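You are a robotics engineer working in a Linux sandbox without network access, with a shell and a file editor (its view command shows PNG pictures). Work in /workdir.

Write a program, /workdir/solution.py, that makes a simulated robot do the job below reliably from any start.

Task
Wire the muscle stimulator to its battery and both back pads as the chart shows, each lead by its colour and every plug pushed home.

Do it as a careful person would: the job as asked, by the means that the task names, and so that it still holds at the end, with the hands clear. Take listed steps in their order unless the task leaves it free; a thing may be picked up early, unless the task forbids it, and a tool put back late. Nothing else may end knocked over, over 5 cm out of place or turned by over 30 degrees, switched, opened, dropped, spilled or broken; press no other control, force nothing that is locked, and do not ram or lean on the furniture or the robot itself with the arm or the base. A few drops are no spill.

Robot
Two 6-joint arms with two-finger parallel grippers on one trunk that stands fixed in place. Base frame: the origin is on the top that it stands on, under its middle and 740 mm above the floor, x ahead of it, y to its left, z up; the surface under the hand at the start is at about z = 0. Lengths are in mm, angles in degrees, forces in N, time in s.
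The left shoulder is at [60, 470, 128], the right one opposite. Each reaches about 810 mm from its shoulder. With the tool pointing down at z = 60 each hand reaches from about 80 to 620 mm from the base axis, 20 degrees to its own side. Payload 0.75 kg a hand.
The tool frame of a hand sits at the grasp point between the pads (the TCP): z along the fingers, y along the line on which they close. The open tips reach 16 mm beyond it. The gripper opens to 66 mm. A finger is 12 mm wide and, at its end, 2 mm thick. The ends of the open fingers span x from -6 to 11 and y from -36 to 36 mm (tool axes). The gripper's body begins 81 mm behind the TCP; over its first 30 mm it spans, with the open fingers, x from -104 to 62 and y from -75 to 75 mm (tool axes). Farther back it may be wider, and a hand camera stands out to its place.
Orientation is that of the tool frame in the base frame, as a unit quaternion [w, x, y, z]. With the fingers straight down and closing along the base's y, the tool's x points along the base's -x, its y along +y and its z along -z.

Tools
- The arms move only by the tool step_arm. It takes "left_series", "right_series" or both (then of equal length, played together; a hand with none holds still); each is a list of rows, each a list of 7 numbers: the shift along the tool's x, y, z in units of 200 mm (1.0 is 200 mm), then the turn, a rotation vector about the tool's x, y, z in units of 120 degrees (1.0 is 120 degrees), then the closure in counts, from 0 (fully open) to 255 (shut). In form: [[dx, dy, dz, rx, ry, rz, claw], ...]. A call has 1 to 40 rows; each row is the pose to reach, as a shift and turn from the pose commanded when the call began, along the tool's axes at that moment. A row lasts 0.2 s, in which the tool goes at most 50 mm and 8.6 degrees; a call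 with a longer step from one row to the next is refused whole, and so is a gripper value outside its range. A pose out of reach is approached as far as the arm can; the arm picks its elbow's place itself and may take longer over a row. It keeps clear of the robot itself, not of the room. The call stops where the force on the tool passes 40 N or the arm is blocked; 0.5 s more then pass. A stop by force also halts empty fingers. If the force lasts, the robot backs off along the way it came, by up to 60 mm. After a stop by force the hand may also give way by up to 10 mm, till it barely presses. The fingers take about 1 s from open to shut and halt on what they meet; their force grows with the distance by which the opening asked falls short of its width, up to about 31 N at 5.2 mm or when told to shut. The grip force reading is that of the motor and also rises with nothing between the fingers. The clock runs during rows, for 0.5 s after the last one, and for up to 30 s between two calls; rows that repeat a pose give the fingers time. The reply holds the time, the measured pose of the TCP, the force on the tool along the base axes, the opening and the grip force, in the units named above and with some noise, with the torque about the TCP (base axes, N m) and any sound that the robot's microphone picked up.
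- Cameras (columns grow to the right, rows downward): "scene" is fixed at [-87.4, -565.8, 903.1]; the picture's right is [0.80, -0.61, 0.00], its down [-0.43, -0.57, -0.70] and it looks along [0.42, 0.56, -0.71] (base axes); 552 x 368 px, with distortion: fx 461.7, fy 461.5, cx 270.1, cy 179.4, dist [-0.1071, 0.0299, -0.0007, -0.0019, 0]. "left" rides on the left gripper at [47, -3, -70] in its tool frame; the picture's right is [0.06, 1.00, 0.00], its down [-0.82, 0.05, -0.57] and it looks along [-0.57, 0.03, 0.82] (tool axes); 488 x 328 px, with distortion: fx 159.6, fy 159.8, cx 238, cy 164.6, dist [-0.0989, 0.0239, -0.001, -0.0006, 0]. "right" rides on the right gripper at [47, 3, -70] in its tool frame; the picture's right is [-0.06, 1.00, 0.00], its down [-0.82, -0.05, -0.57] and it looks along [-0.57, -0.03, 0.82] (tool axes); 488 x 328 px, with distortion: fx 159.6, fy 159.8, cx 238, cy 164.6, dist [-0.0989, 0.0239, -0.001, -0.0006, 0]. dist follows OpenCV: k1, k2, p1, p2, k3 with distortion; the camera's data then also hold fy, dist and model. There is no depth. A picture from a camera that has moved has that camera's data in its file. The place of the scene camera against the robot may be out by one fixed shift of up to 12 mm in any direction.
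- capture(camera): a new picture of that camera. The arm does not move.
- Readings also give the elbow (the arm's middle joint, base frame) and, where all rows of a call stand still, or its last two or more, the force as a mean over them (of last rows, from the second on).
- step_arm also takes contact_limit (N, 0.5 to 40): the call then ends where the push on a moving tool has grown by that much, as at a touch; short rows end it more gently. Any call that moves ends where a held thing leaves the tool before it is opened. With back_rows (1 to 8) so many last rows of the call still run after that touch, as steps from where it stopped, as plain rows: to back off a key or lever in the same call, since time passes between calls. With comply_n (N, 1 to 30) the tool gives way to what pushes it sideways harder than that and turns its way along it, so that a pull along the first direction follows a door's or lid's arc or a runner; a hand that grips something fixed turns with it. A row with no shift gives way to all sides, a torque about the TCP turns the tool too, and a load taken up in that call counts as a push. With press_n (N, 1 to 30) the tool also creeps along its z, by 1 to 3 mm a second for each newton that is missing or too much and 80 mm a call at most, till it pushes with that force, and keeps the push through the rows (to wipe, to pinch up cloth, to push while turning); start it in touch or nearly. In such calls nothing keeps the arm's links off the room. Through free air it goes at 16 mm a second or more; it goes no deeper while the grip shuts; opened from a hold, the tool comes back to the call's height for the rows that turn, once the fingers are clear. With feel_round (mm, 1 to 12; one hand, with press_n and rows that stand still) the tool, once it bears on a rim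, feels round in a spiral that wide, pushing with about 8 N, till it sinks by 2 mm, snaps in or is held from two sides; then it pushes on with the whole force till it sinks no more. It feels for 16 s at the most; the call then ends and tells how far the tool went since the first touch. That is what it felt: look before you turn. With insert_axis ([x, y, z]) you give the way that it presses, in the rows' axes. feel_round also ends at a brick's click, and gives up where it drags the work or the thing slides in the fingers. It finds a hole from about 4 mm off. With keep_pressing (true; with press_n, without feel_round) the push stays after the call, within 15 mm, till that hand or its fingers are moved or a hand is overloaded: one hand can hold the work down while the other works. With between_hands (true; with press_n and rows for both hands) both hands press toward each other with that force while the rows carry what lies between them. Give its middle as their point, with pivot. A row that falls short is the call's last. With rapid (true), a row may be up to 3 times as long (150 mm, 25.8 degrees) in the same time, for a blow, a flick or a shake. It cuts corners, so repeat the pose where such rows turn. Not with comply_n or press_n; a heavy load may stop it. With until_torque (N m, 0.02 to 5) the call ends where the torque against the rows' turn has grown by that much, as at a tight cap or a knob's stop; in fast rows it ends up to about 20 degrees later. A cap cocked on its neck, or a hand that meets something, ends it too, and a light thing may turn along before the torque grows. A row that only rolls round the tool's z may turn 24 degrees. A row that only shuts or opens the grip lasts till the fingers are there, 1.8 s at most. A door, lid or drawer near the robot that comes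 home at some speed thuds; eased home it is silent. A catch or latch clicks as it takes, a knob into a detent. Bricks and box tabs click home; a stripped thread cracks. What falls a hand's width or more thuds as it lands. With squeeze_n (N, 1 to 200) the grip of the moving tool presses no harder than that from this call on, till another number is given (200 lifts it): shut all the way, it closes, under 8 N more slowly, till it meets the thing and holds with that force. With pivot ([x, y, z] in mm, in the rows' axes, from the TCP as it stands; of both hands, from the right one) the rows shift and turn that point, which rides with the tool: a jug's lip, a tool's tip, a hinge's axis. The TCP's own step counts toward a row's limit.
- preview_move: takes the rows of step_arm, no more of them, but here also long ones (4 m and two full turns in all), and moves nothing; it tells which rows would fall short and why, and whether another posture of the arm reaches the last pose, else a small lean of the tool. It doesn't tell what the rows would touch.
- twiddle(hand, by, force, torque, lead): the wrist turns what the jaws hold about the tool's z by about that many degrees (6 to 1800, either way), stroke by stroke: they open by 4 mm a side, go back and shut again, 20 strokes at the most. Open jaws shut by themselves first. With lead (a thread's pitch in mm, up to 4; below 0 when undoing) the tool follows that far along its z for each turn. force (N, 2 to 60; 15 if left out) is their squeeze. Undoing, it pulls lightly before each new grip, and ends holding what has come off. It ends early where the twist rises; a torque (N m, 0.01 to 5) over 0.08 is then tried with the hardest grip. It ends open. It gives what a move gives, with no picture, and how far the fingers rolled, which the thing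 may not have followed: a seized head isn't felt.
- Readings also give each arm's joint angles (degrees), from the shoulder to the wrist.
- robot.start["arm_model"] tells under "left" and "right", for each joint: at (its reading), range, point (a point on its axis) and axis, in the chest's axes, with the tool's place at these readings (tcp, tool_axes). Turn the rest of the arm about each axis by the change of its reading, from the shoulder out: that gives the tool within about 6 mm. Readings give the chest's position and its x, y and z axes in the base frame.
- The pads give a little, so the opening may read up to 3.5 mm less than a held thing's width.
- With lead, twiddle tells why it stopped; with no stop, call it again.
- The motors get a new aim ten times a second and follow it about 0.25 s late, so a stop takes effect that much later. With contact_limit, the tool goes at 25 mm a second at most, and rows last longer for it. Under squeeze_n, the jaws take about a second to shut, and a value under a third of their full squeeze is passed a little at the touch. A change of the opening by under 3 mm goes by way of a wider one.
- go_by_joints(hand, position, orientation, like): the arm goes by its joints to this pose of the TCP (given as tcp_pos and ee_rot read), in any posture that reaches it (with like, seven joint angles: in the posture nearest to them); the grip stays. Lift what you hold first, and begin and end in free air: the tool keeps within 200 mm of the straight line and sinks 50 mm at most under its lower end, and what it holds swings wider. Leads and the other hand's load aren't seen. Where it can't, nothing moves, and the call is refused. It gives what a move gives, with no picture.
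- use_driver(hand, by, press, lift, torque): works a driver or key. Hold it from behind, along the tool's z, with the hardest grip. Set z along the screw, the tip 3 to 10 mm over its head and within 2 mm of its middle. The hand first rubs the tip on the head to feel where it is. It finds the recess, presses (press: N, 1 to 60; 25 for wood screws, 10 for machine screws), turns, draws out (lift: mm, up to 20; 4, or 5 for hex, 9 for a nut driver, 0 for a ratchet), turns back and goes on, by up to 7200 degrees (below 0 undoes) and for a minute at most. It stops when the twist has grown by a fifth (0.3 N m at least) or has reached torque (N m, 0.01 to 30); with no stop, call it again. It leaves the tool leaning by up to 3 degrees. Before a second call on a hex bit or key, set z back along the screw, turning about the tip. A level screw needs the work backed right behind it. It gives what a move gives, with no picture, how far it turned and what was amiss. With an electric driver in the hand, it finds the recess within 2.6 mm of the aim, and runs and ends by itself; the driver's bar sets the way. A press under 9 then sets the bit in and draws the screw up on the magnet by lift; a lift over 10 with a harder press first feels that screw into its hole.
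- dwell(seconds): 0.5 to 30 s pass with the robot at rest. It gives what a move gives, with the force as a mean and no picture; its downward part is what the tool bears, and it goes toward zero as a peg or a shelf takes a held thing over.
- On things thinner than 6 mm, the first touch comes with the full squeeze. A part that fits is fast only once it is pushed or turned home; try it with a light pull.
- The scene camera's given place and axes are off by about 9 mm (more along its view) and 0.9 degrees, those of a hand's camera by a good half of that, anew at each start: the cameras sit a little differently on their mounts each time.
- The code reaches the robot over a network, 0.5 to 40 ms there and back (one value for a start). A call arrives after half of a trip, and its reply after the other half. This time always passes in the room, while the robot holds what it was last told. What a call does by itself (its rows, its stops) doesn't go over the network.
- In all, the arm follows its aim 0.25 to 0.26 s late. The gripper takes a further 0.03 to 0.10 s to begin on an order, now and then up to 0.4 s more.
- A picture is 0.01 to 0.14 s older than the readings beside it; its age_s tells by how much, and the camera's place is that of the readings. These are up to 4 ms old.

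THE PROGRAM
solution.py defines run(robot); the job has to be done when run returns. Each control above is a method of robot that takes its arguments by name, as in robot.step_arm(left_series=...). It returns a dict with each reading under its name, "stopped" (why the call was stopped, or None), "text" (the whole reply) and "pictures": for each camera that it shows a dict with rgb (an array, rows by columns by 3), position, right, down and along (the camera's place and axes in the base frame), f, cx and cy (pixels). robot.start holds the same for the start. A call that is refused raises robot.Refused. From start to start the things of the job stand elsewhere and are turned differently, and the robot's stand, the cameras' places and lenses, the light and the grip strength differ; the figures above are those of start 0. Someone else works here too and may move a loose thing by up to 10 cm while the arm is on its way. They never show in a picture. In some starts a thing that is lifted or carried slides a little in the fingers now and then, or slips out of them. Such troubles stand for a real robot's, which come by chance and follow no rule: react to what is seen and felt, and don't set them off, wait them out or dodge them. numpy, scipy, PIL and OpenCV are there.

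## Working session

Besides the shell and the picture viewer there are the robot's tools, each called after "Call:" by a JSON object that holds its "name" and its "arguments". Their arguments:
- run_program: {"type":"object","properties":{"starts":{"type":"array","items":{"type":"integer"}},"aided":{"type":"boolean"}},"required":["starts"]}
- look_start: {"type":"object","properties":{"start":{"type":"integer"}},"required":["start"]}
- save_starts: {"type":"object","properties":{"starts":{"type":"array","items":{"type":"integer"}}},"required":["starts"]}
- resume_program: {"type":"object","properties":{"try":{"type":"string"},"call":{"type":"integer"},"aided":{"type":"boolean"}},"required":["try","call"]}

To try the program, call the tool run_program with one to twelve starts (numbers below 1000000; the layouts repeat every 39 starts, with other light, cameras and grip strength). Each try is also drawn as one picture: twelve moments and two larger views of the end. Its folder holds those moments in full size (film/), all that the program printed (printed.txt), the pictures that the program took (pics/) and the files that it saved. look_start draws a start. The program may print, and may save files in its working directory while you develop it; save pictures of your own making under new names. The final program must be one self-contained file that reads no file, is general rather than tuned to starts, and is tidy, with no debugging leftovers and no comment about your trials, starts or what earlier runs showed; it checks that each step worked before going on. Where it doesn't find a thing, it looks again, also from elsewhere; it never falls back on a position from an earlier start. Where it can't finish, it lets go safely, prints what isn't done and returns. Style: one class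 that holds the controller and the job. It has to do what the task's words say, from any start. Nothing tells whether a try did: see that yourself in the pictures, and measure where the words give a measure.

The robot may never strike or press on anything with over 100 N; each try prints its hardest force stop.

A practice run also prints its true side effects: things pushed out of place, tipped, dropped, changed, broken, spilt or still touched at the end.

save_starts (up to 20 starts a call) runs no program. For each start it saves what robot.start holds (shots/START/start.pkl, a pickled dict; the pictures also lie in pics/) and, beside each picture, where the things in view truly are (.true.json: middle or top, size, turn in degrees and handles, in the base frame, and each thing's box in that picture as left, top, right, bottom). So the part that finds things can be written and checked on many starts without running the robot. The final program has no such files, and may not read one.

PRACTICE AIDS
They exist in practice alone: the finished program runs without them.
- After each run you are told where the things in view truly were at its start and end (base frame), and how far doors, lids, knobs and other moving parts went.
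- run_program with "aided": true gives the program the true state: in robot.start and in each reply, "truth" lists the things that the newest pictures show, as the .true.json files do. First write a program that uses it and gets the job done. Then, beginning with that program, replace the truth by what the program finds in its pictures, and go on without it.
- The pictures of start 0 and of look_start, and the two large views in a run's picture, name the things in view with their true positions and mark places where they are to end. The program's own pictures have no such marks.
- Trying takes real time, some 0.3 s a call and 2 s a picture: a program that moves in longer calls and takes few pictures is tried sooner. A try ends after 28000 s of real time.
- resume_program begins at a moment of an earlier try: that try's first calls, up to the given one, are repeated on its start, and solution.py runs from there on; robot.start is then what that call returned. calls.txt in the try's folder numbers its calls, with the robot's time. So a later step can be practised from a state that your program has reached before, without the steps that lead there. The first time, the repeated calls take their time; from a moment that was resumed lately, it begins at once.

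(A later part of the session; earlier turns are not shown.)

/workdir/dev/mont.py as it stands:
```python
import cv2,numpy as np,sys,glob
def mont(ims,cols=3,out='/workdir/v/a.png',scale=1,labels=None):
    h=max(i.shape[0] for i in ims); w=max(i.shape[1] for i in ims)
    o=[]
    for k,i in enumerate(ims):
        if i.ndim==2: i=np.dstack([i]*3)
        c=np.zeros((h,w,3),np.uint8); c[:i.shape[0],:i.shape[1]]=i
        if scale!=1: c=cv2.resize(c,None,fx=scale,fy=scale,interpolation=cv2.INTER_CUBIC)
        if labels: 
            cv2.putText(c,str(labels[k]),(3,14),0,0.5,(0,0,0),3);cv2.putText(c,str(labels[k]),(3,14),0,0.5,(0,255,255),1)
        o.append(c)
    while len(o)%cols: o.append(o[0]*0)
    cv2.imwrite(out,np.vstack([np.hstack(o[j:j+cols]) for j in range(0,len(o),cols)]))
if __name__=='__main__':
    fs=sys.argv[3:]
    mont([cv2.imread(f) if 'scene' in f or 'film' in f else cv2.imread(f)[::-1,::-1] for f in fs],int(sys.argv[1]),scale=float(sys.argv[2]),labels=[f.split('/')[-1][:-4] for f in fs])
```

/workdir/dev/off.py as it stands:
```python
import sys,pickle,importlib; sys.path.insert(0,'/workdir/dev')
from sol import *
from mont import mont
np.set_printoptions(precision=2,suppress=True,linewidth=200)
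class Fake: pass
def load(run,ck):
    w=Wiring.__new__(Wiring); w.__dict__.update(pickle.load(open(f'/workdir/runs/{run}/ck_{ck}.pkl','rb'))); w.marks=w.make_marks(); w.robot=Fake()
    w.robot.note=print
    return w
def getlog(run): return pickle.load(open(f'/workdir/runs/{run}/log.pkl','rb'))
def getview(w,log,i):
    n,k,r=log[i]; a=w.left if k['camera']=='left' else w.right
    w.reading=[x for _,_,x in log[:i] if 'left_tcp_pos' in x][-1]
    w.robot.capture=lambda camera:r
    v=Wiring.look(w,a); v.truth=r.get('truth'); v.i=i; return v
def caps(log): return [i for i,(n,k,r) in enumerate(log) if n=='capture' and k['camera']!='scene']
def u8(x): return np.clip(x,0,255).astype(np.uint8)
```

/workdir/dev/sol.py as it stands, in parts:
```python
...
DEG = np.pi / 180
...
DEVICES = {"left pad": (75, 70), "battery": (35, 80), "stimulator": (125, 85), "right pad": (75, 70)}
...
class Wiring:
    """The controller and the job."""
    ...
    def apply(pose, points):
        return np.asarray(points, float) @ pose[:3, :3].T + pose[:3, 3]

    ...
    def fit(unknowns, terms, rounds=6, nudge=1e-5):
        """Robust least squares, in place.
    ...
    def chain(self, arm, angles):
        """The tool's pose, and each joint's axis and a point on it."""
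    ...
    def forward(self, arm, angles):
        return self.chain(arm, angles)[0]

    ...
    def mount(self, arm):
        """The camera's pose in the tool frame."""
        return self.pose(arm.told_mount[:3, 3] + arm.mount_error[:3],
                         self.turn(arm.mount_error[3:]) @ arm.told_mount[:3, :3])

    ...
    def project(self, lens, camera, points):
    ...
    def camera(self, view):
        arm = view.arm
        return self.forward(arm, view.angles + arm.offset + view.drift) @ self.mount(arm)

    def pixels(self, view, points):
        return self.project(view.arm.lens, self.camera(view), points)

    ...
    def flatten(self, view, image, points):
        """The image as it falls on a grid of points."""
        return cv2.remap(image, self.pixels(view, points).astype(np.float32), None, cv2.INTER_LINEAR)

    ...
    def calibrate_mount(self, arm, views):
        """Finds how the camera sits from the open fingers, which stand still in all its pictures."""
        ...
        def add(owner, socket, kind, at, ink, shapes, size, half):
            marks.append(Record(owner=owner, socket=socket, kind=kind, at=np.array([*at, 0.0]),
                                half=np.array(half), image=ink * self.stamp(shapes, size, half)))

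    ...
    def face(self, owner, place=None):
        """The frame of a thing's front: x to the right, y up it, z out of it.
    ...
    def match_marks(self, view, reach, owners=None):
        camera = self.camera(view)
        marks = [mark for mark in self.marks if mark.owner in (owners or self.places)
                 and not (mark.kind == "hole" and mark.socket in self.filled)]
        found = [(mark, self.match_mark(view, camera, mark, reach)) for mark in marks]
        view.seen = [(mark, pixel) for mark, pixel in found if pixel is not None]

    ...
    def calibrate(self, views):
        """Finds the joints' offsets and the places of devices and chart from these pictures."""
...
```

Call:
{"name": "resume_program", "arguments": {"try": "005_start21", "call": 51, "aided": true}}

```text
start 21: the program ran to its end; ended at 66 s after 38 calls; force stops 0; side effects: st yellow lead a is still touched; picture: runs/007_start21/film.png
truly, at the start (base frame, mm): green lead middle [185.0, -39.0, 3.0]; green plug middle [202.0, 225.0, 8.0], turned -3.0 degrees; green plug middle [166.0, -302.0, 8.0], turned 175.0 degrees; red lead middle [273.0, -36.0, 3.0]; red plug middle [253.0, 227.0, 8.0], turned 4.0 degrees; red plug middle [292.0, -297.0, 8.0], turned -177.0 degrees; black lead middle [269.0, 96.0, 3.0]; black plug middle [264.0, 357.0, 8.0], turned 2.0 degrees; black plug middle [262.0, -165.0, 8.0], turned 179.0 degrees; blue lead middle [325.0, -2.0, 3.0]; blue plug middle [310.0, 262.0, 8.0], turned -177.0 degrees; blue plug middle [343.0, -265.0, 8.0], turned 4.0 degrees; yellow lead middle [348.0, 96.0, 3.0]; yellow plug middle [337.0, 360.0, 8.0], turned -178.0 degrees; yellow plug middle [361.0, -168.0, 8.0], turned 4.0 degrees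; muscle stimulator middle [485.0, -6.0, 43.0], turned -90.0 degrees
truly, at the end (base frame, mm): green lead middle [185.0, -39.0, 3.0]; green plug middle [202.0, 225.0, 8.0], turned -3.0 degrees; green plug middle [166.0, -302.0, 8.0], turned 175.0 degrees; red lead middle [273.0, -36.0, 3.0]; red plug middle [245.0, 224.0, 8.0], turned 11.0 degrees; red plug middle [292.0, -298.0, 8.0], turned -177.0 degrees; black lead middle [269.0, 96.0, 3.0]; black plug middle [265.0, 358.0, 8.0], turned 3.0 degrees; black plug middle [262.0, -165.0, 8.0], turned 179.0 degrees; blue lead middle [324.0, -2.0, 3.0]; blue plug middle [307.0, 262.0, 8.0], turned 117.0 degrees; blue plug middle [342.0, -265.0, 8.0], turned 145.0 degrees; yellow lead middle [309.0, 138.0, 10.0]; yellow plug middle [350.0, 303.0, 38.0], turned -175.0 degrees; yellow plug middle [351.0, -109.0, 8.0], turned -171.0 degrees; left back pad middle [458.0, 326.0, 48.0], turned -72.0 degrees
```

```bash
cd /workdir; R=$(ls -d runs/* | tail -1); cat $R/notes.txt; cat > dev/slit.py <<'E'
import sys,glob,cv2
from mont import mont
fs=sys.argv[2:]
mont([cv2.imread(f)[::-1,::-1][60:240,200:305] for f in fs],int(sys.argv[1]),scale=2.5,labels=[f.split('/')[-1][:-4] for f in fs])
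E
python3 dev/slit.py 6 $(ls $R/pics/*left.png | tail -11)
```

```text
[1 1s] f 0 tip [-4.98 -0.66 -0.44] dq [ 0.15  0.14 -0.08 -0.12 -0.01  0.48] F [-1.76 -0.19 -3.4 ] 14.2
[2 3s] f 0 tip [-4.01  0.95 -0.21] dq [-0.25  0.12 -0.13  0.08  0.08 -0.12] F [ 3.28 -4.87 -0.9 ] 14.2
[3 4s] f 0 tip [-3.27  0.4  -0.22] dq [-0.22  0.1  -0.04 -0.01 -0.32 -0.12] F [ 5.98 -3.43 -1.1 ] 14.2
[4 5s] [('A', 'l', 0.19, -0.3)] [('yellow plug', [383.0, 343.0, 43.0], 102.0, 90), ('left back pad', [467.0, 328.0, 48.0], -80.0, 0)]
[5 7s] f 0 tip [-2.15 -0.52 -0.17] dq [-0.04  0.2  -0.24  0.05  0.1  -0.29] F [-5.4   3.83 -0.6 ] 14.2
[6 9s] f 0 tip [-0.43 -0.6  -0.07] dq [ 0.05  0.02  0.03 -0.1  -0.26 -0.16] F [-4.67  2.28 -0.4 ] 14.2
[7 9s] [('A', 'l', -0.51, -0.41)] [('yellow plug', [386.0, 343.0, 44.0], 102.0, 90), ('left back pad', [467.0, 328.0, 48.0], -80.0, 0)]
[8 11s] f 0 tip [ 0.16  0.16 -1.03] dq [ 0.07  0.11  0.05 -0.02  0.09  0.06] F [-6.24  2.57 -0.8 ] 14.2
[9 13s] f 0 tip [ 0.86 -0.53 -1.42] dq [ 0.19  0.07  0.16  0.15  0.11 -0.11] F [-6.49  2.31 -1.4 ] 14.2
[10 14s] [('A', 'l', -0.18, -0.34)] [('yellow plug', [387.0, 343.0, 42.0], 106.0, 89), ('left back pad', [467.0, 328.0, 48.0], -80.0, 0)]
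[11 16s] f 0 tip [ 1.69 -0.06 -2.24] dq [ 0.29  0.13  0.22  0.02  0.33 -0.09] F [-9.59  3.69 -1.2 ] 14.2
[12 17s] f 0 tip [ 2.49  0.01 -3.04] dq [ 0.25  0.17  0.29  0.37  0.45 -0.07] F [-8.02  3.4  -2.1 ] 14.2
[13 18s]  [('yellow plug', [389.0, 344.0, 41.0], 109.0, 88), ('left back pad', [467.0, 328.0, 48.0], -80.0, 0)]
[14 21s] f 0 tip [ 5.11  0.12 -3.04] dq [0.27 0.21 0.26 0.15 0.37 0.04] F [-10.64   4.08  -1.7 ] 14.2
[15 23s] f 0 tip [ 7.25  0.   -3.06] dq [0.3  0.3  0.14 0.09 0.52 0.06] F [-9.58  3.18 -4.9 ] 14.2
[16 25s] f 0 tip [ 7.71  0.15 -2.98] dq [0.42 0.04 0.47 0.07 0.4  0.27] F [-6.8   1.75 -4.7 ] 14.2
[17 26s]  [('yellow plug', [394.0, 345.0, 41.0], 109.0, 89), ('left back pad', [467.0, 328.0, 48.0], -80.0, 0)]
[18 27s] f 3 tip [14.18  3.98 -1.76] dq [-0.26  0.04  0.43 -0.92 -0.42 -0.03] F [-6.83  1.56 -5.1 ] 14.2
[19 30s] f 6 tip [19.82  7.6   0.31] dq [-0.51  0.06  0.2  -2.64 -0.68  0.07] F [-9.05  3.89 -5.6 ] 14.2
[20 31s]  [('yellow plug', [404.0, 355.0, 43.0], 99.0, 90), ('left back pad', [474.0, 333.0, 49.0], -85.0, 2)]
[21 34s] f 9 tip [26.87 11.88  2.11] dq [-1.06  0.04  0.18 -4.22 -1.59  0.37] F [-8.83  3.96 -5.1 ] 14.2
[22 36s] f 12 tip [34.23 15.46  4.84] dq [-1.81  0.04 -0.12 -5.14 -2.29 -0.03] F [-8.83  2.33 -4.8 ] 14.2
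[23 36s]  [('yellow plug', [417.0, 365.0, 46.0], 100.0, 90), ('left back pad', [485.0, 338.0, 51.0], -91.0, 4)]
[24 39s] f 15 tip [35.84 16.32  5.44] dq [-1.81  0.04 -0.13 -5.74 -2.49  0.47] F [-9.86 -0.53 -1.3 ] 14.2
[25 40s] f 18 tip [36.21 15.98  5.8 ] dq [-1.48  0.04 -0.09 -6.53 -2.57  1.27] F [-12.85  -3.54   1.4 ] 14.2
[26 41s]  [('yellow plug', [419.0, 366.0, 47.0], 103.0, 89), ('left back pad', [486.0, 339.0, 51.0], -91.0, 4)]
[27 43s] f 21 tip [37.43 15.85  6.49] dq [-1.29  0.04 -0.08 -7.33 -2.77  1.47] F [-18.65  -5.23   1.9 ] 14.2
[28 45s] f 24 tip [41.3  15.28  8.2 ] dq [-1.17  0.01 -0.07 -8.53 -3.61  1.57] F [-23.6   -4.52  -1.7 ] 14.4
[29 46s]  [('yellow plug', [422.0, 366.0, 48.0], 121.0, 86), ('left back pad', [487.0, 339.0, 51.0], -90.0, 4)]
[29 46s] checkpoint in 29
[30 48s] f 0 tip [41.53 15.13  7.7 ] dq [ 0.07  0.11 -0.02 -0.2  -0.05  0.1 ] F [-4.02  3.58 -3.9 ] 14.2
[31 49s] f 0 tip [41.33 15.06  7.58] dq [-0.01 -0.    0.01  0.1   0.01  0.  ] F [-1.56  0.9  -2.7 ] 14.2
[32 50s]  [('yellow plug', [422.0, 366.0, 47.0], 125.0, 85), ('left back pad', [486.0, 339.0, 51.0], -90.0, 4)]
[33 52s] f -3 tip [36.59 12.33  5.83] dq [ 0.37  0.03  0.05  1.12  0.55 -0.  ] F [ 1.48  0.85 -2.6 ] 14.2
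[34 54s] f -6 tip [25.22  4.85  1.79] dq [0.96 0.06 0.2  2.68 1.02 0.2 ] F [ 3.3   0.82 -2.  ] 14.2
[35 56s] f -9 tip [14.65  0.05 -1.21] dq [0.44 0.03 0.01 3.02 1.39 0.4 ] F [10.87  2.18  0.4 ] 14.2
[36 59s] f -12 tip [-2.64 -7.   -4.59] dq [ 0.47 -0.05  0.    4.89  2.52  0.1 ] F [9.52 3.14 3.1 ] 14.2
[37 63s] f -15 tip [-42.85 -31.87 -10.69] dq [ 3.42  0.06  0.59  7.71  3.67 -0.  ] F [ 2.58 -0.88  1.3 ] 14.1
[38 64s]  [('yellow plug', [350.0, 303.0, 38.0], -175.0, 85), ('left back pad', [458.0, 326.0, 48.0], -72.0, 0)]
```

View /workdir/v/a.png

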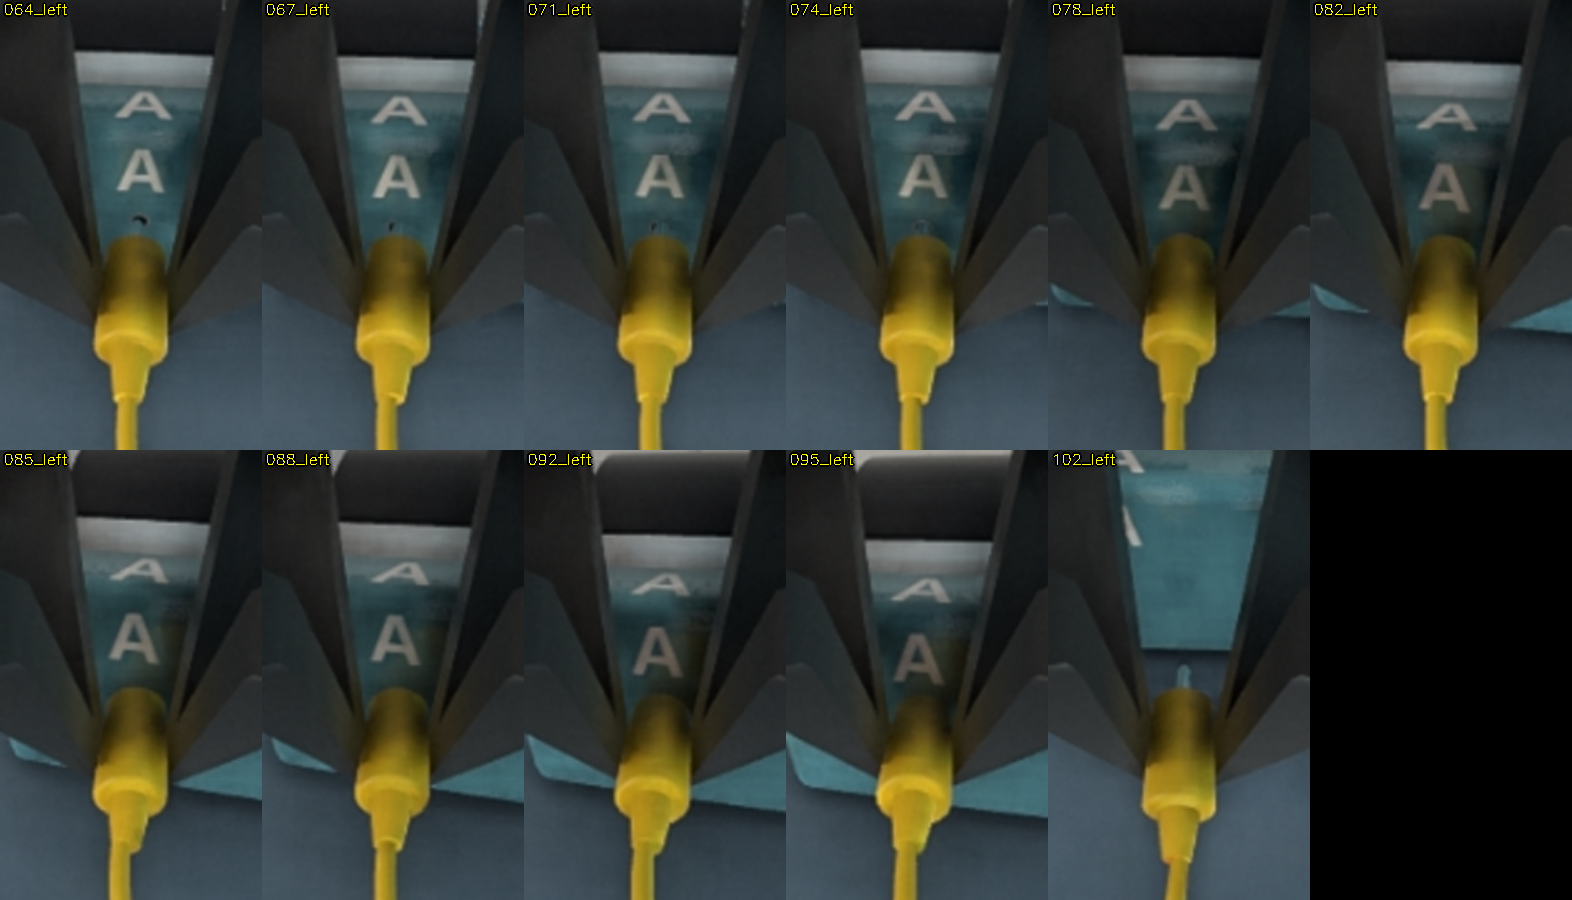

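```bash
cd /workdir; cat > dev/t15.py <<'E'
from off import *
w=load('005_start21','survey'); log=getlog('005_start21')
ims=[]
for i in caps(log)[:12]:
    v=getview(w,log,i)
    for o in DEVICES:
        f=w.face(o); hw=DEVICES[o][0]
        c=w.camera(v); d=np.linalg.norm(c[:3,3]-f[:3,3])
        p=w.pixels(v,w.apply(f,[0,20,0]))
        if d<270 and 0<p[1]<150 and 30<p[0]<460:
            x,y=np.meshgrid(np.arange(-65,65,1/3),np.arange(95,-15,-1/3))
            im=u8(w.flatten(v,v.rgb,w.apply(f,np.dstack([x,y,0*x]))))[...,::-1].copy()
            for z in (0,40,70,80,85): cv2.line(im,(0,int((95-z)*3)),(60,int((95-z)*3)),(0,0,255),1)
            ims.append(im); print(i,o,d)
mont(ims[:8],4)
E
cd dev; python3 t15.py
```

```text
4 left pad 266.84649995210225
20 right pad 267.488907668667
```

View /workdir/v/a.png

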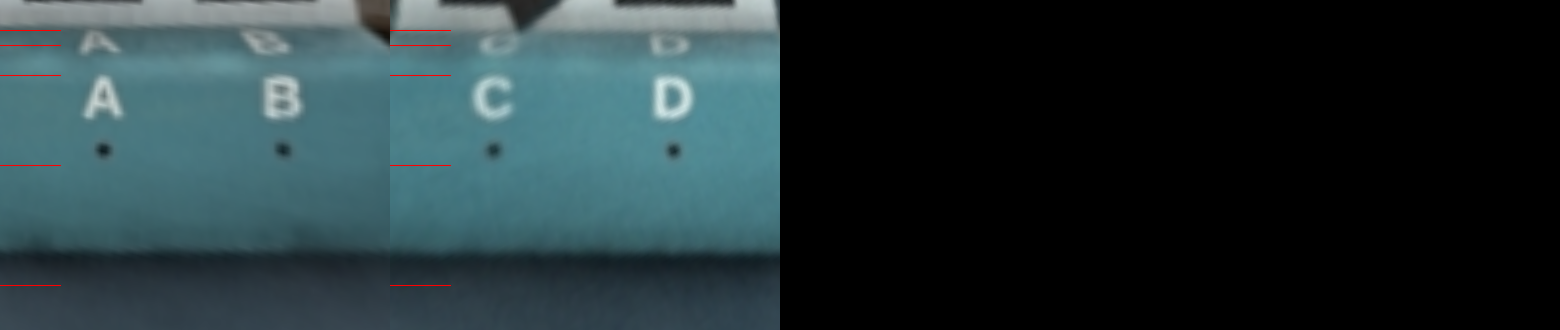

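```bash
cd /workdir/dev; cat > t16.py <<'E'
from off import *
import sol,sys
st=sys.argv[1]
log=getlog('004_start'+st)
r=Fake(); r.start=log[0][2]; w=Wiring(r)
views=[getview(w,log,i) for i in caps(log)]
for a in w.arms: print(w.calibrate_mount(a,[v for v in views if v.arm is a and v.width>65]))
sub=[v for v in views if v.width>65]
print(len(sub), w.calibrate(sub[::3]))
for v in views: w.match_marks(v,4)
for v in views: del v.rgb, v.grey
w.robot=None
pickle.dump((w,views),open('/workdir/v/cal%s.pkl'%st,'wb'))
E
for s in 0 2; do python3 t16.py $s & done; wait; python3 t16.py 21
```

```text
1.0
1.0
64 True
0.9821428571428571
0.9642857142857143
64 True
1.0
0.9910714285714286
64 True
```

```bash
cd /workdir/dev; cat > t17.py <<'E'
from off import *
import sol,sys,copy
from scipy.optimize import least_squares
st=sys.argv[1]
w0,views0=pickle.load(open('/workdir/v/cal%s.pkl'%st,'rb'))
tr={}
for v in views0[:40]:
    for t in v.truth:
        if 'plug' not in t['name'] and 'lead' not in t['name']: tr[t['name']]=(t['centre'],t['yaw'])
print(tr)
def trial(kinds,dz=None):
    w,views=copy.deepcopy((w0,views0)); views=[v for v in views if v.seen and v.width>65]
    Z=np.array([dz or 0.]); 
    for a in w.arms: a.extra={k:np.zeros(6) for k in kinds}
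    for v in views:
        a=v.arm; T,ax,pt=w.chain(a,v.angles); com=T[:3,3]-T[:3,2]*100
        v.feat={'flex':-np.cross(ax,com-pt)[:,2]/300,'gain':v.angles-np.array([0,0,1.6,0,1.3,0])}
        v.pts={o:np.array([m.at for m,_ in v.seen if m.owner==o]) for o in {m.owner for m,_ in v.seen}}
        v.px=np.vstack([[p for m,p in v.seen if m.owner==o] for o in v.pts])
    CH=np.zeros(2)
    def err(v):
        a=v.arm; q=v.angles+a.offset+v.drift+sum(a.extra[k]*v.feat[k] for k in kinds)
        cam=w.forward(a,q)@w.mount(a); P=[]
        for o,p in v.pts.items():
            if o=='chart': p=p+[0,CH[0],0]+np.outer(p[:,1],[0,0,CH[1]])
            P.append(w.apply(w.face(o),p)+[0,0,Z[0]])
        return (w.project(a.lens,cam,np.vstack(P))-v.px).ravel()/0.1
    U=[(a.offset,0,np.array([1.5,1.5,1.5,4,4,4])*DEG) for a in w.arms]+[(a.mount_error,a.mount_error.copy(),[.3]*3+[.2*DEG]*3) for a in w.arms]
    U+=[(p,p.copy(),[50,50,.2]) for p in w.places.values()]+[(v.drift,0,0.1*DEG) for v in views]+[(Z,Z.copy(),10 if dz is None else .001),(CH,0,[10,.05])]
    U+=[(a.extra[k],0,2*DEG) for a in w.arms for k in kinds]
    w.fit(U,[(lambda v=v:err(v),[v.drift,v.arm.offset,v.arm.mount_error,Z,CH,*v.arm.extra.values(),*[w.places[o] for o in v.pts]]) for v in views],4)
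    cost=sum((6.25*np.log1p((err(v)/2.5)**2)).sum() for v in views); dc=sum(((v.drift/0.1/DEG)**2).sum() for v in views)
    print(kinds,dz,'cost %.0f drift %.0f'%(cost,dc),'socket',44.5+Z,'chart',CH*[1,57.3],'drift sd',np.std([v.drift for v in views],0)/DEG)
    print('   ',[(o[:6],(p[:2]+50*np.array([np.cos(p[2]),np.sin(p[2])])).round(1).tolist()) for o,p in w.places.items()])
    for a in w.arms: print('   ',a.offset/DEG,*[a.extra[k]/DEG for k in kinds])
trial([]); trial([],-4.5); trial(['flex']); trial(['flex','gain'])
E
python3 t17.py 21 > /tmp/a & python3 t17.py 2 >/tmp/b; wait; cat /tmp/a /tmp/b; python3 t17.py 0
```

```text
{'ridged roller': ([295.0, -424.0, 24.0], -90.0), 'left back pad': ([467.0, 328.0, 48.0], -80.0), 'muscle stimulator': ([485.0, -6.0, 43.0], -90.0)}
[] None cost 553 drift 77 socket [43.77] chart [0.17 0.06] drift sd [0.04 0.05 0.05 0.04 0.04 0.05]
    [('batter', [482.0, 172.7]), ('left p', [466.4, 324.8]), ('right ', [483.1, -233.0]), ('stimul', [483.6, -8.9]), ('chart', [601.8, 35.3])]
    [-0.16 -0.4  -0.09  0.83  0.28 -4.76]
    [ 0.76  0.04  0.05 -3.56  0.88 -0.26]
[] -4.5 cost 637 drift 78 socket [40.] chart [-0.63 -0.33] drift sd [0.04 0.05 0.05 0.05 0.04 0.05]
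    [('batter', [480.6, 172.8]), ('left p', [465.0, 324.7]), ('right ', [481.7, -233.0]), ('stimul', [482.2, -8.9]), ('chart', [601.1, 35.3])]
    [-0.1  -0.19  0.1   1.04  0.07 -4.67]
    [ 0.81  0.22  0.24 -3.32  0.68 -0.2 ]
['flex'] None cost 552 drift 74 socket [43.78] chart [0.18 0.06] drift sd [0.04 0.05 0.05 0.04 0.04 0.05]
    [('batter', [482.1, 172.7]), ('left p', [466.5, 324.7]), ('right ', [483.1, -233.0]), ('stimul', [483.7, -8.9]), ('chart', [601.9, 35.3])]
    [-0.17 -0.32  0.06  0.81  0.27 -4.74] [ 0.   -0.06 -0.18  0.07 -0.42  0.  ]
    [ 0.75  0.02 -0.37 -3.55  0.84 -0.27] [ 0.    0.    0.47 -0.3   0.07  0.01]
['flex', 'gain'] None cost 532 drift 62 socket [44.39] chart [0.29 0.1 ] drift sd [0.04 0.03 0.04 0.04 0.03 0.05]
    [('batter', [482.2, 172.6]), ('left p', [466.7, 324.6]), ('right ', [483.2, -233.1]), ('stimul', [483.8, -9.0]), ('chart', [601.9, 35.2])]
    [-0.02 -0.91  0.01  0.79  0.23 -4.81] [ 0.    0.45 -0.17  0.32 -0.51 -0.  ] [-0.13 -0.49  0.04  0.14 -0.05  0.04]
    [ 1.1  -1.2  -0.16 -3.68  0.79  0.09] [ 0.    1.07  0.24  0.14 -0.64  0.  ] [-0.28 -1.   -0.02  0.   -0.32 -0.21]
{'right back pad': ([469.0, -289.0, 48.0], -92.0), 'left back pad': ([474.0, 262.0, 48.0], -80.0), 'muscle stimulator': ([485.0, -56.0, 43.0], -90.0), 'battery box': ([485.0, 128.0, 40.0], -90.0), 'idler gear': ([245.0, 690.0, 11.0], -90.0)}
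[] None cost 465 drift 51 socket [42.99] chart [-0.31 -0.13] drift sd [0.04 0.03 0.03 0.04 0.03 0.04]
    [('right ', [472.5, -291.4]), ('batter', [490.0, 125.8]), ('stimul', [489.6, -58.3]), ('left p', [478.7, 259.5]), ('chart', [608.1, -14.1])]
    [-1.24 -0.08 -0.35  3.52 -0.79 -3.77]
    [ 0.21 -0.32 -0.12 -1.13 -0.96  3.62]
[] -4.5 cost 504 drift 57 socket [40.] chart [-0.97 -0.44] drift sd [0.03 0.04 0.03 0.04 0.04 0.04]
    [('right ', [471.5, -291.5]), ('batter', [489.0, 125.7]), ('stimul', [488.5, -58.4]), ('left p', [477.8, 259.4]), ('chart', [607.6, -14.2])]
    [-1.2   0.08 -0.2   3.66 -0.97 -3.73]
    [ 0.25 -0.16  0.03 -0.98 -1.12  3.71]
['flex'] None cost 461 drift 44 socket [43.01] chart [-0.29 -0.12] drift sd [0.03 0.03 0.03 0.04 0.03 0.03]
    [('right ', [472.6, -291.5]), ('batter', [490.0, 125.7]), ('stimul', [489.6, -58.4]), ('left p', [478.7, 259.4]), ('chart', [608.1, -14.1])]
    [-1.23 -0.07 -0.51  3.55 -0.87 -3.71] [ 0.   -0.01  0.19 -0.66 -1.08 -0.01]
    [ 0.2  -0.28 -0.35 -1.18 -0.94  3.61] [ 0.   -0.03  0.26  0.42 -0.36 -0.  ]
['flex', 'gain'] None cost 452 drift 36 socket [43.23] chart [-0.17 -0.08] drift sd [0.03 0.03 0.03 0.03 0.03 0.03]
    [('right ', [472.6, -291.4]), ('batter', [490.2, 125.7]), ('stimul', [489.8, -58.4]), ('left p', [479.0, 259.4]), ('chart', [608.2, -14.2])]
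    [-1.1  -0.13 -0.58  3.47 -0.99 -3.61] [ 0.    0.04  0.35 -1.3  -1.79 -0.  ] [-0.14 -0.12 -0.16 -0.19 -0.34 -0.06]
    [ 0.25 -0.02 -0.46 -1.17 -1.02  3.54] [ 0.   -0.25  0.38  1.66 -0.7  -0.  ] [-0.06  0.2   0.02  0.37 -0.06  0.09]
{'ridged roller': ([245.0, -324.0, 24.0], -90.0), 'right back pad': ([419.0, -144.0, 48.0], -98.0), 'left back pad': ([430.0, 412.0, 48.0], -94.0), 'battery box': ([432.0, 273.0, 40.0], -94.0)}
[] None cost 439 drift 60 socket [43.33] chart [0.18 0.07] drift sd [0.05 0.04 0.03 0.05 0.05 0.04]
    [('batter', [433.1, 265.8]), ('stimul', [433.0, 86.8]), ('right ', [412.9, -150.8]), ('left p', [432.7, 404.4]), ('chart', [553.3, 124.2])]
    [ 0.61 -0.27 -0.2   0.68 -0.72  1.45]
    [-0.32 -0.05 -0.24 -2.99  3.88  2.82]
[] -4.5 cost 507 drift 70 socket [40.] chart [-0.45 -0.25] drift sd [0.04 0.05 0.04 0.04 0.05 0.06]
    [('batter', [431.9, 265.6]), ('stimul', [431.7, 86.5]), ('right ', [411.6, -150.9]), ('left p', [431.6, 404.3]), ('chart', [552.6, 124.0])]
    [ 0.65 -0.07 -0.05  0.9  -0.94  1.46]
    [-0.26  0.17 -0.07 -2.74  3.66  2.89]
['flex'] None cost 432 drift 49 socket [43.5] chart [0.23 0.1 ] drift sd [0.05 0.04 0.03 0.04 0.04 0.04]
    [('batter', [433.2, 265.7]), ('stimul', [433.0, 86.7]), ('right ', [412.8, -150.8]), ('left p', [432.9, 404.3]), ('chart', [553.4, 124.1])]
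    [ 0.61 -0.16 -0.42  0.69 -0.75  1.42] [ 0.   -0.1   0.22 -0.48 -0.5  -0.  ]
    [-0.34 -0.1  -0.39 -2.82  3.65  2.87] [ 0.   -0.01  0.26 -1.68 -0.95  0.  ]
['flex', 'gain'] None cost 426 drift 46 socket [43.53] chart [0.28 0.12] drift sd [0.04 0.04 0.03 0.04 0.04 0.04]
    [('batter', [433.1, 265.8]), ('stimul', [433.0, 86.8]), ('right ', [412.7, -150.7]), ('left p', [432.8, 404.4]), ('chart', [553.2, 124.2])]
    [ 0.65 -0.28 -0.39  0.68 -0.86  1.35] [ 0.   -0.01  0.28 -0.21 -1.08 -0.  ] [-0.04 -0.11 -0.07  0.1  -0.18  0.07]
    [-0.1  -0.51 -0.43 -2.89  3.68  3.13] [ 0.    0.38  0.27 -1.07 -1.1   0.  ] [-0.16 -0.34  0.05  0.06 -0.13 -0.14]
```

```bash
cd /workdir/dev; cat > t18.py <<'E'
from off import *
import sol,sys,copy
st=sys.argv[1]
w0,views0=pickle.load(open('/workdir/v/cal%s.pkl'%st,'rb'))
print(w0.left.points,w0.left.home[:3,3],w0.right.points[:2]) if st=='0' else 0
def trial(kinds,dz=None,mp=.3):
    w,views=copy.deepcopy((w0,views0)); views=[v for v in views if v.seen and v.width>65]
    Z=np.array([dz or 0.]); 
    for a in w.arms: a.extra={k:np.zeros(3) for k in kinds}
    for v in views:
        v.pts={o:np.array([m.at for m,_ in v.seen if m.owner==o]) for o in {m.owner for m,_ in v.seen}}
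        v.px=np.vstack([[p for m,p in v.seen if m.owner==o] for o in v.pts])
    CH=np.zeros(2)
    def err(v):
        a=v.arm; q=v.angles+a.offset+v.drift; e=a.extra
        T,ax,pt=w.chain(a,q)
        if 'base' in e: T[:3,3]+=e['base']
        if 'link' in e:
            u=lambda x:x/np.linalg.norm(x)
            T[:3,3]+=e['link']@np.array([u(pt[2]-pt[1]),u(pt[4]-pt[2]),T[:3,2]])
        cam=T@w.mount(a); P=[]
        for o,p in v.pts.items():
            if o=='chart': p=p+[0,CH[0],0]+np.outer(p[:,1],[0,0,CH[1]])
            P.append(w.apply(w.face(o),p)+[0,0,Z[0]])
        px=w.project(a.lens,cam,np.vstack(P))
        if 'lens' in e: px=px+(px-a.lens.centre)*e['lens'][0]/500+e['lens'][1:]/3
        return (px-v.px).ravel()/0.1
    U=[(a.offset,0,np.array([1.5,1.5,1.5,4,4,4])*DEG) for a in w.arms]+[(a.mount_error,a.mount_error.copy(),[mp]*3+[mp*DEG]*3) for a in w.arms]
    U+=[(p,p.copy(),[50,50,.2]) for p in w.places.values()]+[(v.drift,0,0.1*DEG) for v in views]+[(Z,Z.copy(),10 if dz is None else .001),(CH,0,[10,.05])]
    U+=[(a.extra[k],0,5) for a in w.arms for k in kinds]
    w.fit(U,[(lambda v=v:err(v),[v.drift,v.arm.offset,v.arm.mount_error,Z,CH,*v.arm.extra.values(),*[w.places[o] for o in v.pts]]) for v in views],4)
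    cost=sum((6.25*np.log1p((err(v)/2.5)**2)).sum() for v in views); dc=sum(((v.drift/0.1/DEG)**2).sum() for v in views)
    print(kinds,dz,mp,'cost %.0f drift %.0f'%(cost,dc),'socket',44.5+Z)
    print('   ',[(o[:6],(p[:2]+50*np.array([np.cos(p[2]),np.sin(p[2])])).round(1).tolist()) for o,p in sorted(w.places.items()) if o!='chart'])
    print('   ',*[a.extra[k] for a in w.arms for k in kinds],*([a.mount_error[:3]-b.mount_error[:3] for a,b in zip(w.arms,w0.arms)] if mp>1 else []))
trial(['base'],-4.5); trial(['link']); trial([],mp=5); trial(['lens']); trial(['base','link'],-4.5)
E
python3 t18.py 21 > /tmp/a & python3 t18.py 2 >/tmp/b; wait; cat /tmp/a /tmp/b; python3 t18.py 0
```

```text
['base'] -4.5 0.3 cost 541 drift 64 socket [40.]
    [('batter', [482.2, 172.1]), ('left p', [466.7, 324.1]), ('right ', [482.7, -233.6]), ('stimul', [483.5, -9.6])]
    [ 0.55 -1.22 -4.54] [-0.53  1.27 -3.21]
['link'] None 0.3 cost 549 drift 72 socket [43.28]
    [('batter', [482.4, 172.1]), ('left p', [466.9, 324.1]), ('right ', [483.1, -233.7]), ('stimul', [483.9, -9.6])]
    [-0.23  1.11  0.33] [ 0.09 -0.06  0.16]
[] None 5 cost 552 drift 77 socket [43.73]
    [('batter', [482.1, 172.7]), ('left p', [466.5, 324.8]), ('right ', [483.1, -233.0]), ('stimul', [483.6, -8.9])]
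    [-0.06  1.67  0.33] [-0.22  0.32 -0.06]
['lens'] None 0.3 cost 536 drift 78 socket [43.79]
    [('batter', [481.9, 172.8]), ('left p', [466.3, 324.8]), ('right ', [483.1, -232.9]), ('stimul', [483.6, -8.8])]
    [-0.01  0.29  0.12] [0.35 0.63 0.53]
['base', 'link'] -4.5 0.3 cost 537 drift 62 socket [40.]
    [('batter', [482.0, 171.7]), ('left p', [466.6, 323.7]), ('right ', [482.4, -234.0]), ('stimul', [483.4, -9.9])]
    [ 0.53 -1.75 -4.49] [-0.35 -0.22 -0.19] [-0.5   1.82 -3.86] [-0.09 -0.97 -0.13]
['base'] -4.5 0.3 cost 464 drift 41 socket [40.]
    [('batter', [490.3, 125.1]), ('left p', [479.3, 258.8]), ('right ', [472.1, -292.1]), ('stimul', [489.5, -59.1])]
    [ 0.83  0.29 -2.1 ] [-0.84 -0.23 -3.94]
['link'] None 0.3 cost 458 drift 41 socket [43.35]
    [('batter', [489.9, 126.8]), ('left p', [478.5, 260.5]), ('right ', [472.8, -290.3]), ('stimul', [489.7, -57.3])]
    [-0.28 -1.54 -0.44] [-0.04  0.3   0.53]
[] None 5 cost 464 drift 49 socket [42.91]
    [('batter', [490.1, 125.8]), ('left p', [478.8, 259.5]), ('right ', [472.8, -291.4]), ('stimul', [489.8, -58.3])]
    [-0.29  1.42 -0.3 ] [-0.44  1.2   0.76]
['lens'] None 0.3 cost 461 drift 50 socket [43.08]
    [('batter', [490.0, 125.8]), ('left p', [478.7, 259.5]), ('right ', [472.5, -291.4]), ('stimul', [489.6, -58.3])]
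    [-0.01  0.06  0.65] [-0.11  0.37  0.05]
['base', 'link'] -4.5 0.3 cost 457 drift 39 socket [40.]
    [('batter', [490.1, 125.4]), ('left p', [479.0, 259.1]), ('right ', [471.9, -291.6]), ('stimul', [489.4, -58.6])]
    [ 0.88 -0.46 -2.91] [-0.42 -1.43 -0.3 ] [-0.88  0.5  -4.23] [-0.03 -0.43  0.16]
[[ 60.  470.   80. ]
 [ 60.  470.  128. ]
 [ 70.7 465.5 433.7]
 [254.8 388.  442.7]
 [346.9 349.2 447.2]
 [344.9 350.  342.4]] [343.3 350.8 247.5] [[  60. -470.   80.]
 [  60. -470.  128.]]
['base'] -4.5 0.3 cost 435 drift 51 socket [40.]
    [('batter', [432.8, 265.8]), ('left p', [432.3, 404.4]), ('right ', [413.1, -150.8]), ('stimul', [433.0, 86.8])]
    [-0.51 -1.   -3.74] [ 0.54  1.04 -2.64]
['link'] None 0.3 cost 433 drift 58 socket [43.05]
    [('batter', [433.2, 266.3]), ('left p', [432.8, 404.9]), ('right ', [413.2, -150.2]), ('stimul', [433.2, 87.4])]
    [-0.53 -0.09  0.18] [0.65 0.67 0.4 ]
[] None 5 cost 436 drift 60 socket [43.22]
    [('batter', [433.2, 265.7]), ('left p', [432.8, 404.4]), ('right ', [412.9, -150.8]), ('stimul', [433.1, 86.7])]
    [-0.01 -0.76  0.49] [ 0.3   1.62 -0.02]
['lens'] None 0.3 cost 427 drift 61 socket [43.39]
    [('batter', [433.1, 265.8]), ('left p', [432.7, 404.4]), ('right ', [413.0, -150.7]), ('stimul', [433.0, 86.8])]
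    [-0.22  0.35 -0.1 ] [-0.09  0.64 -0.47]
['base', 'link'] -4.5 0.3 cost 427 drift 50 socket [40.]
    [('batter', [432.5, 265.2]), ('left p', [432.0, 403.8]), ('right ', [412.6, -151.3]), ('stimul', [432.6, 86.2])]
    [-0.53 -1.94 -3.79] [-0.49 -0.61 -0.09] [ 0.57  2.01 -3.31] [-0.2  -1.39 -0.13]
```

```bash
cd /workdir/dev; cat > t19.py <<'E'
from off import *
w0,views0=pickle.load(open('/workdir/v/cal2.pkl','rb'))
log=getlog('004_start2')
FINGER=np.array([(-2,0,16),(8.6,0,16),(8.6,2.3,15),(-25,6.2,-50),(-19,7.8,-81),(19,6,-38),(27,7,-50),(19,25,-38),(27,33,-50),(-25,31,-52),(20,36,-70),(-19,36,-81)])
ims=[]
print([round(v.width) for v in views0])
seen=set()
for v in views0:
    k=round(v.width/8)
    if k in seen: continue
    seen.add(k)
    im=log[v.i][2]['pictures'][v.arm.side]['rgb'][...,::-1].copy()
    im=u8(255*(im/255.)**.6)
    for s in (-1,1):
        px=w0.project(v.arm.lens,w0.mount(v.arm),(FINGER+[0,v.width/2,0])*[1,s,1])
        cv2.polylines(im,[cv2.convexHull(np.int32(np.round(px)))],True,(0,0,255))
    ims.append(im[::-1,::-1])
mont(ims,3)
print([k for k in getlog('007_start21')[28][2]])
E
python3 t19.py
```

```text
[66, 66, 66, 66, 50, 50, 35, 35, 25, 25, 16, 16, 0, 0, 66, 66, 66, 66, 66, 66, 66, 66, 66, 66, 66, 66, 66, 66, 66, 66, 66, 66, 66, 66, 66, 66, 66, 66, 66, 66, 66, 66, 66, 66, 66, 66, 66, 66, 66, 66, 66, 66, 66, 66, 66, 66, 66, 66, 66, 66, 66, 66, 66, 66, 66, 66, 66, 66, 66, 66, 66, 66, 66, 66]
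['stopped', 'text', 'time_s', 'left_tcp_pos', 'left_ee_rot', 'left_ft_force', 'left_torque', 'left_gripper_width', 'left_gripper_force', 'left_joint angles', 'left_elbow', 'right_tcp_pos', 'right_ee_rot', 'right_ft_force', 'right_torque', 'right_gripper_width', 'right_gripper_force', 'right_joint angles', 'right_elbow', "left joints allow a turn about the tool's z of", 'chest position', 'chest axes', 'stops so far', 'truth', 'pictures']
```

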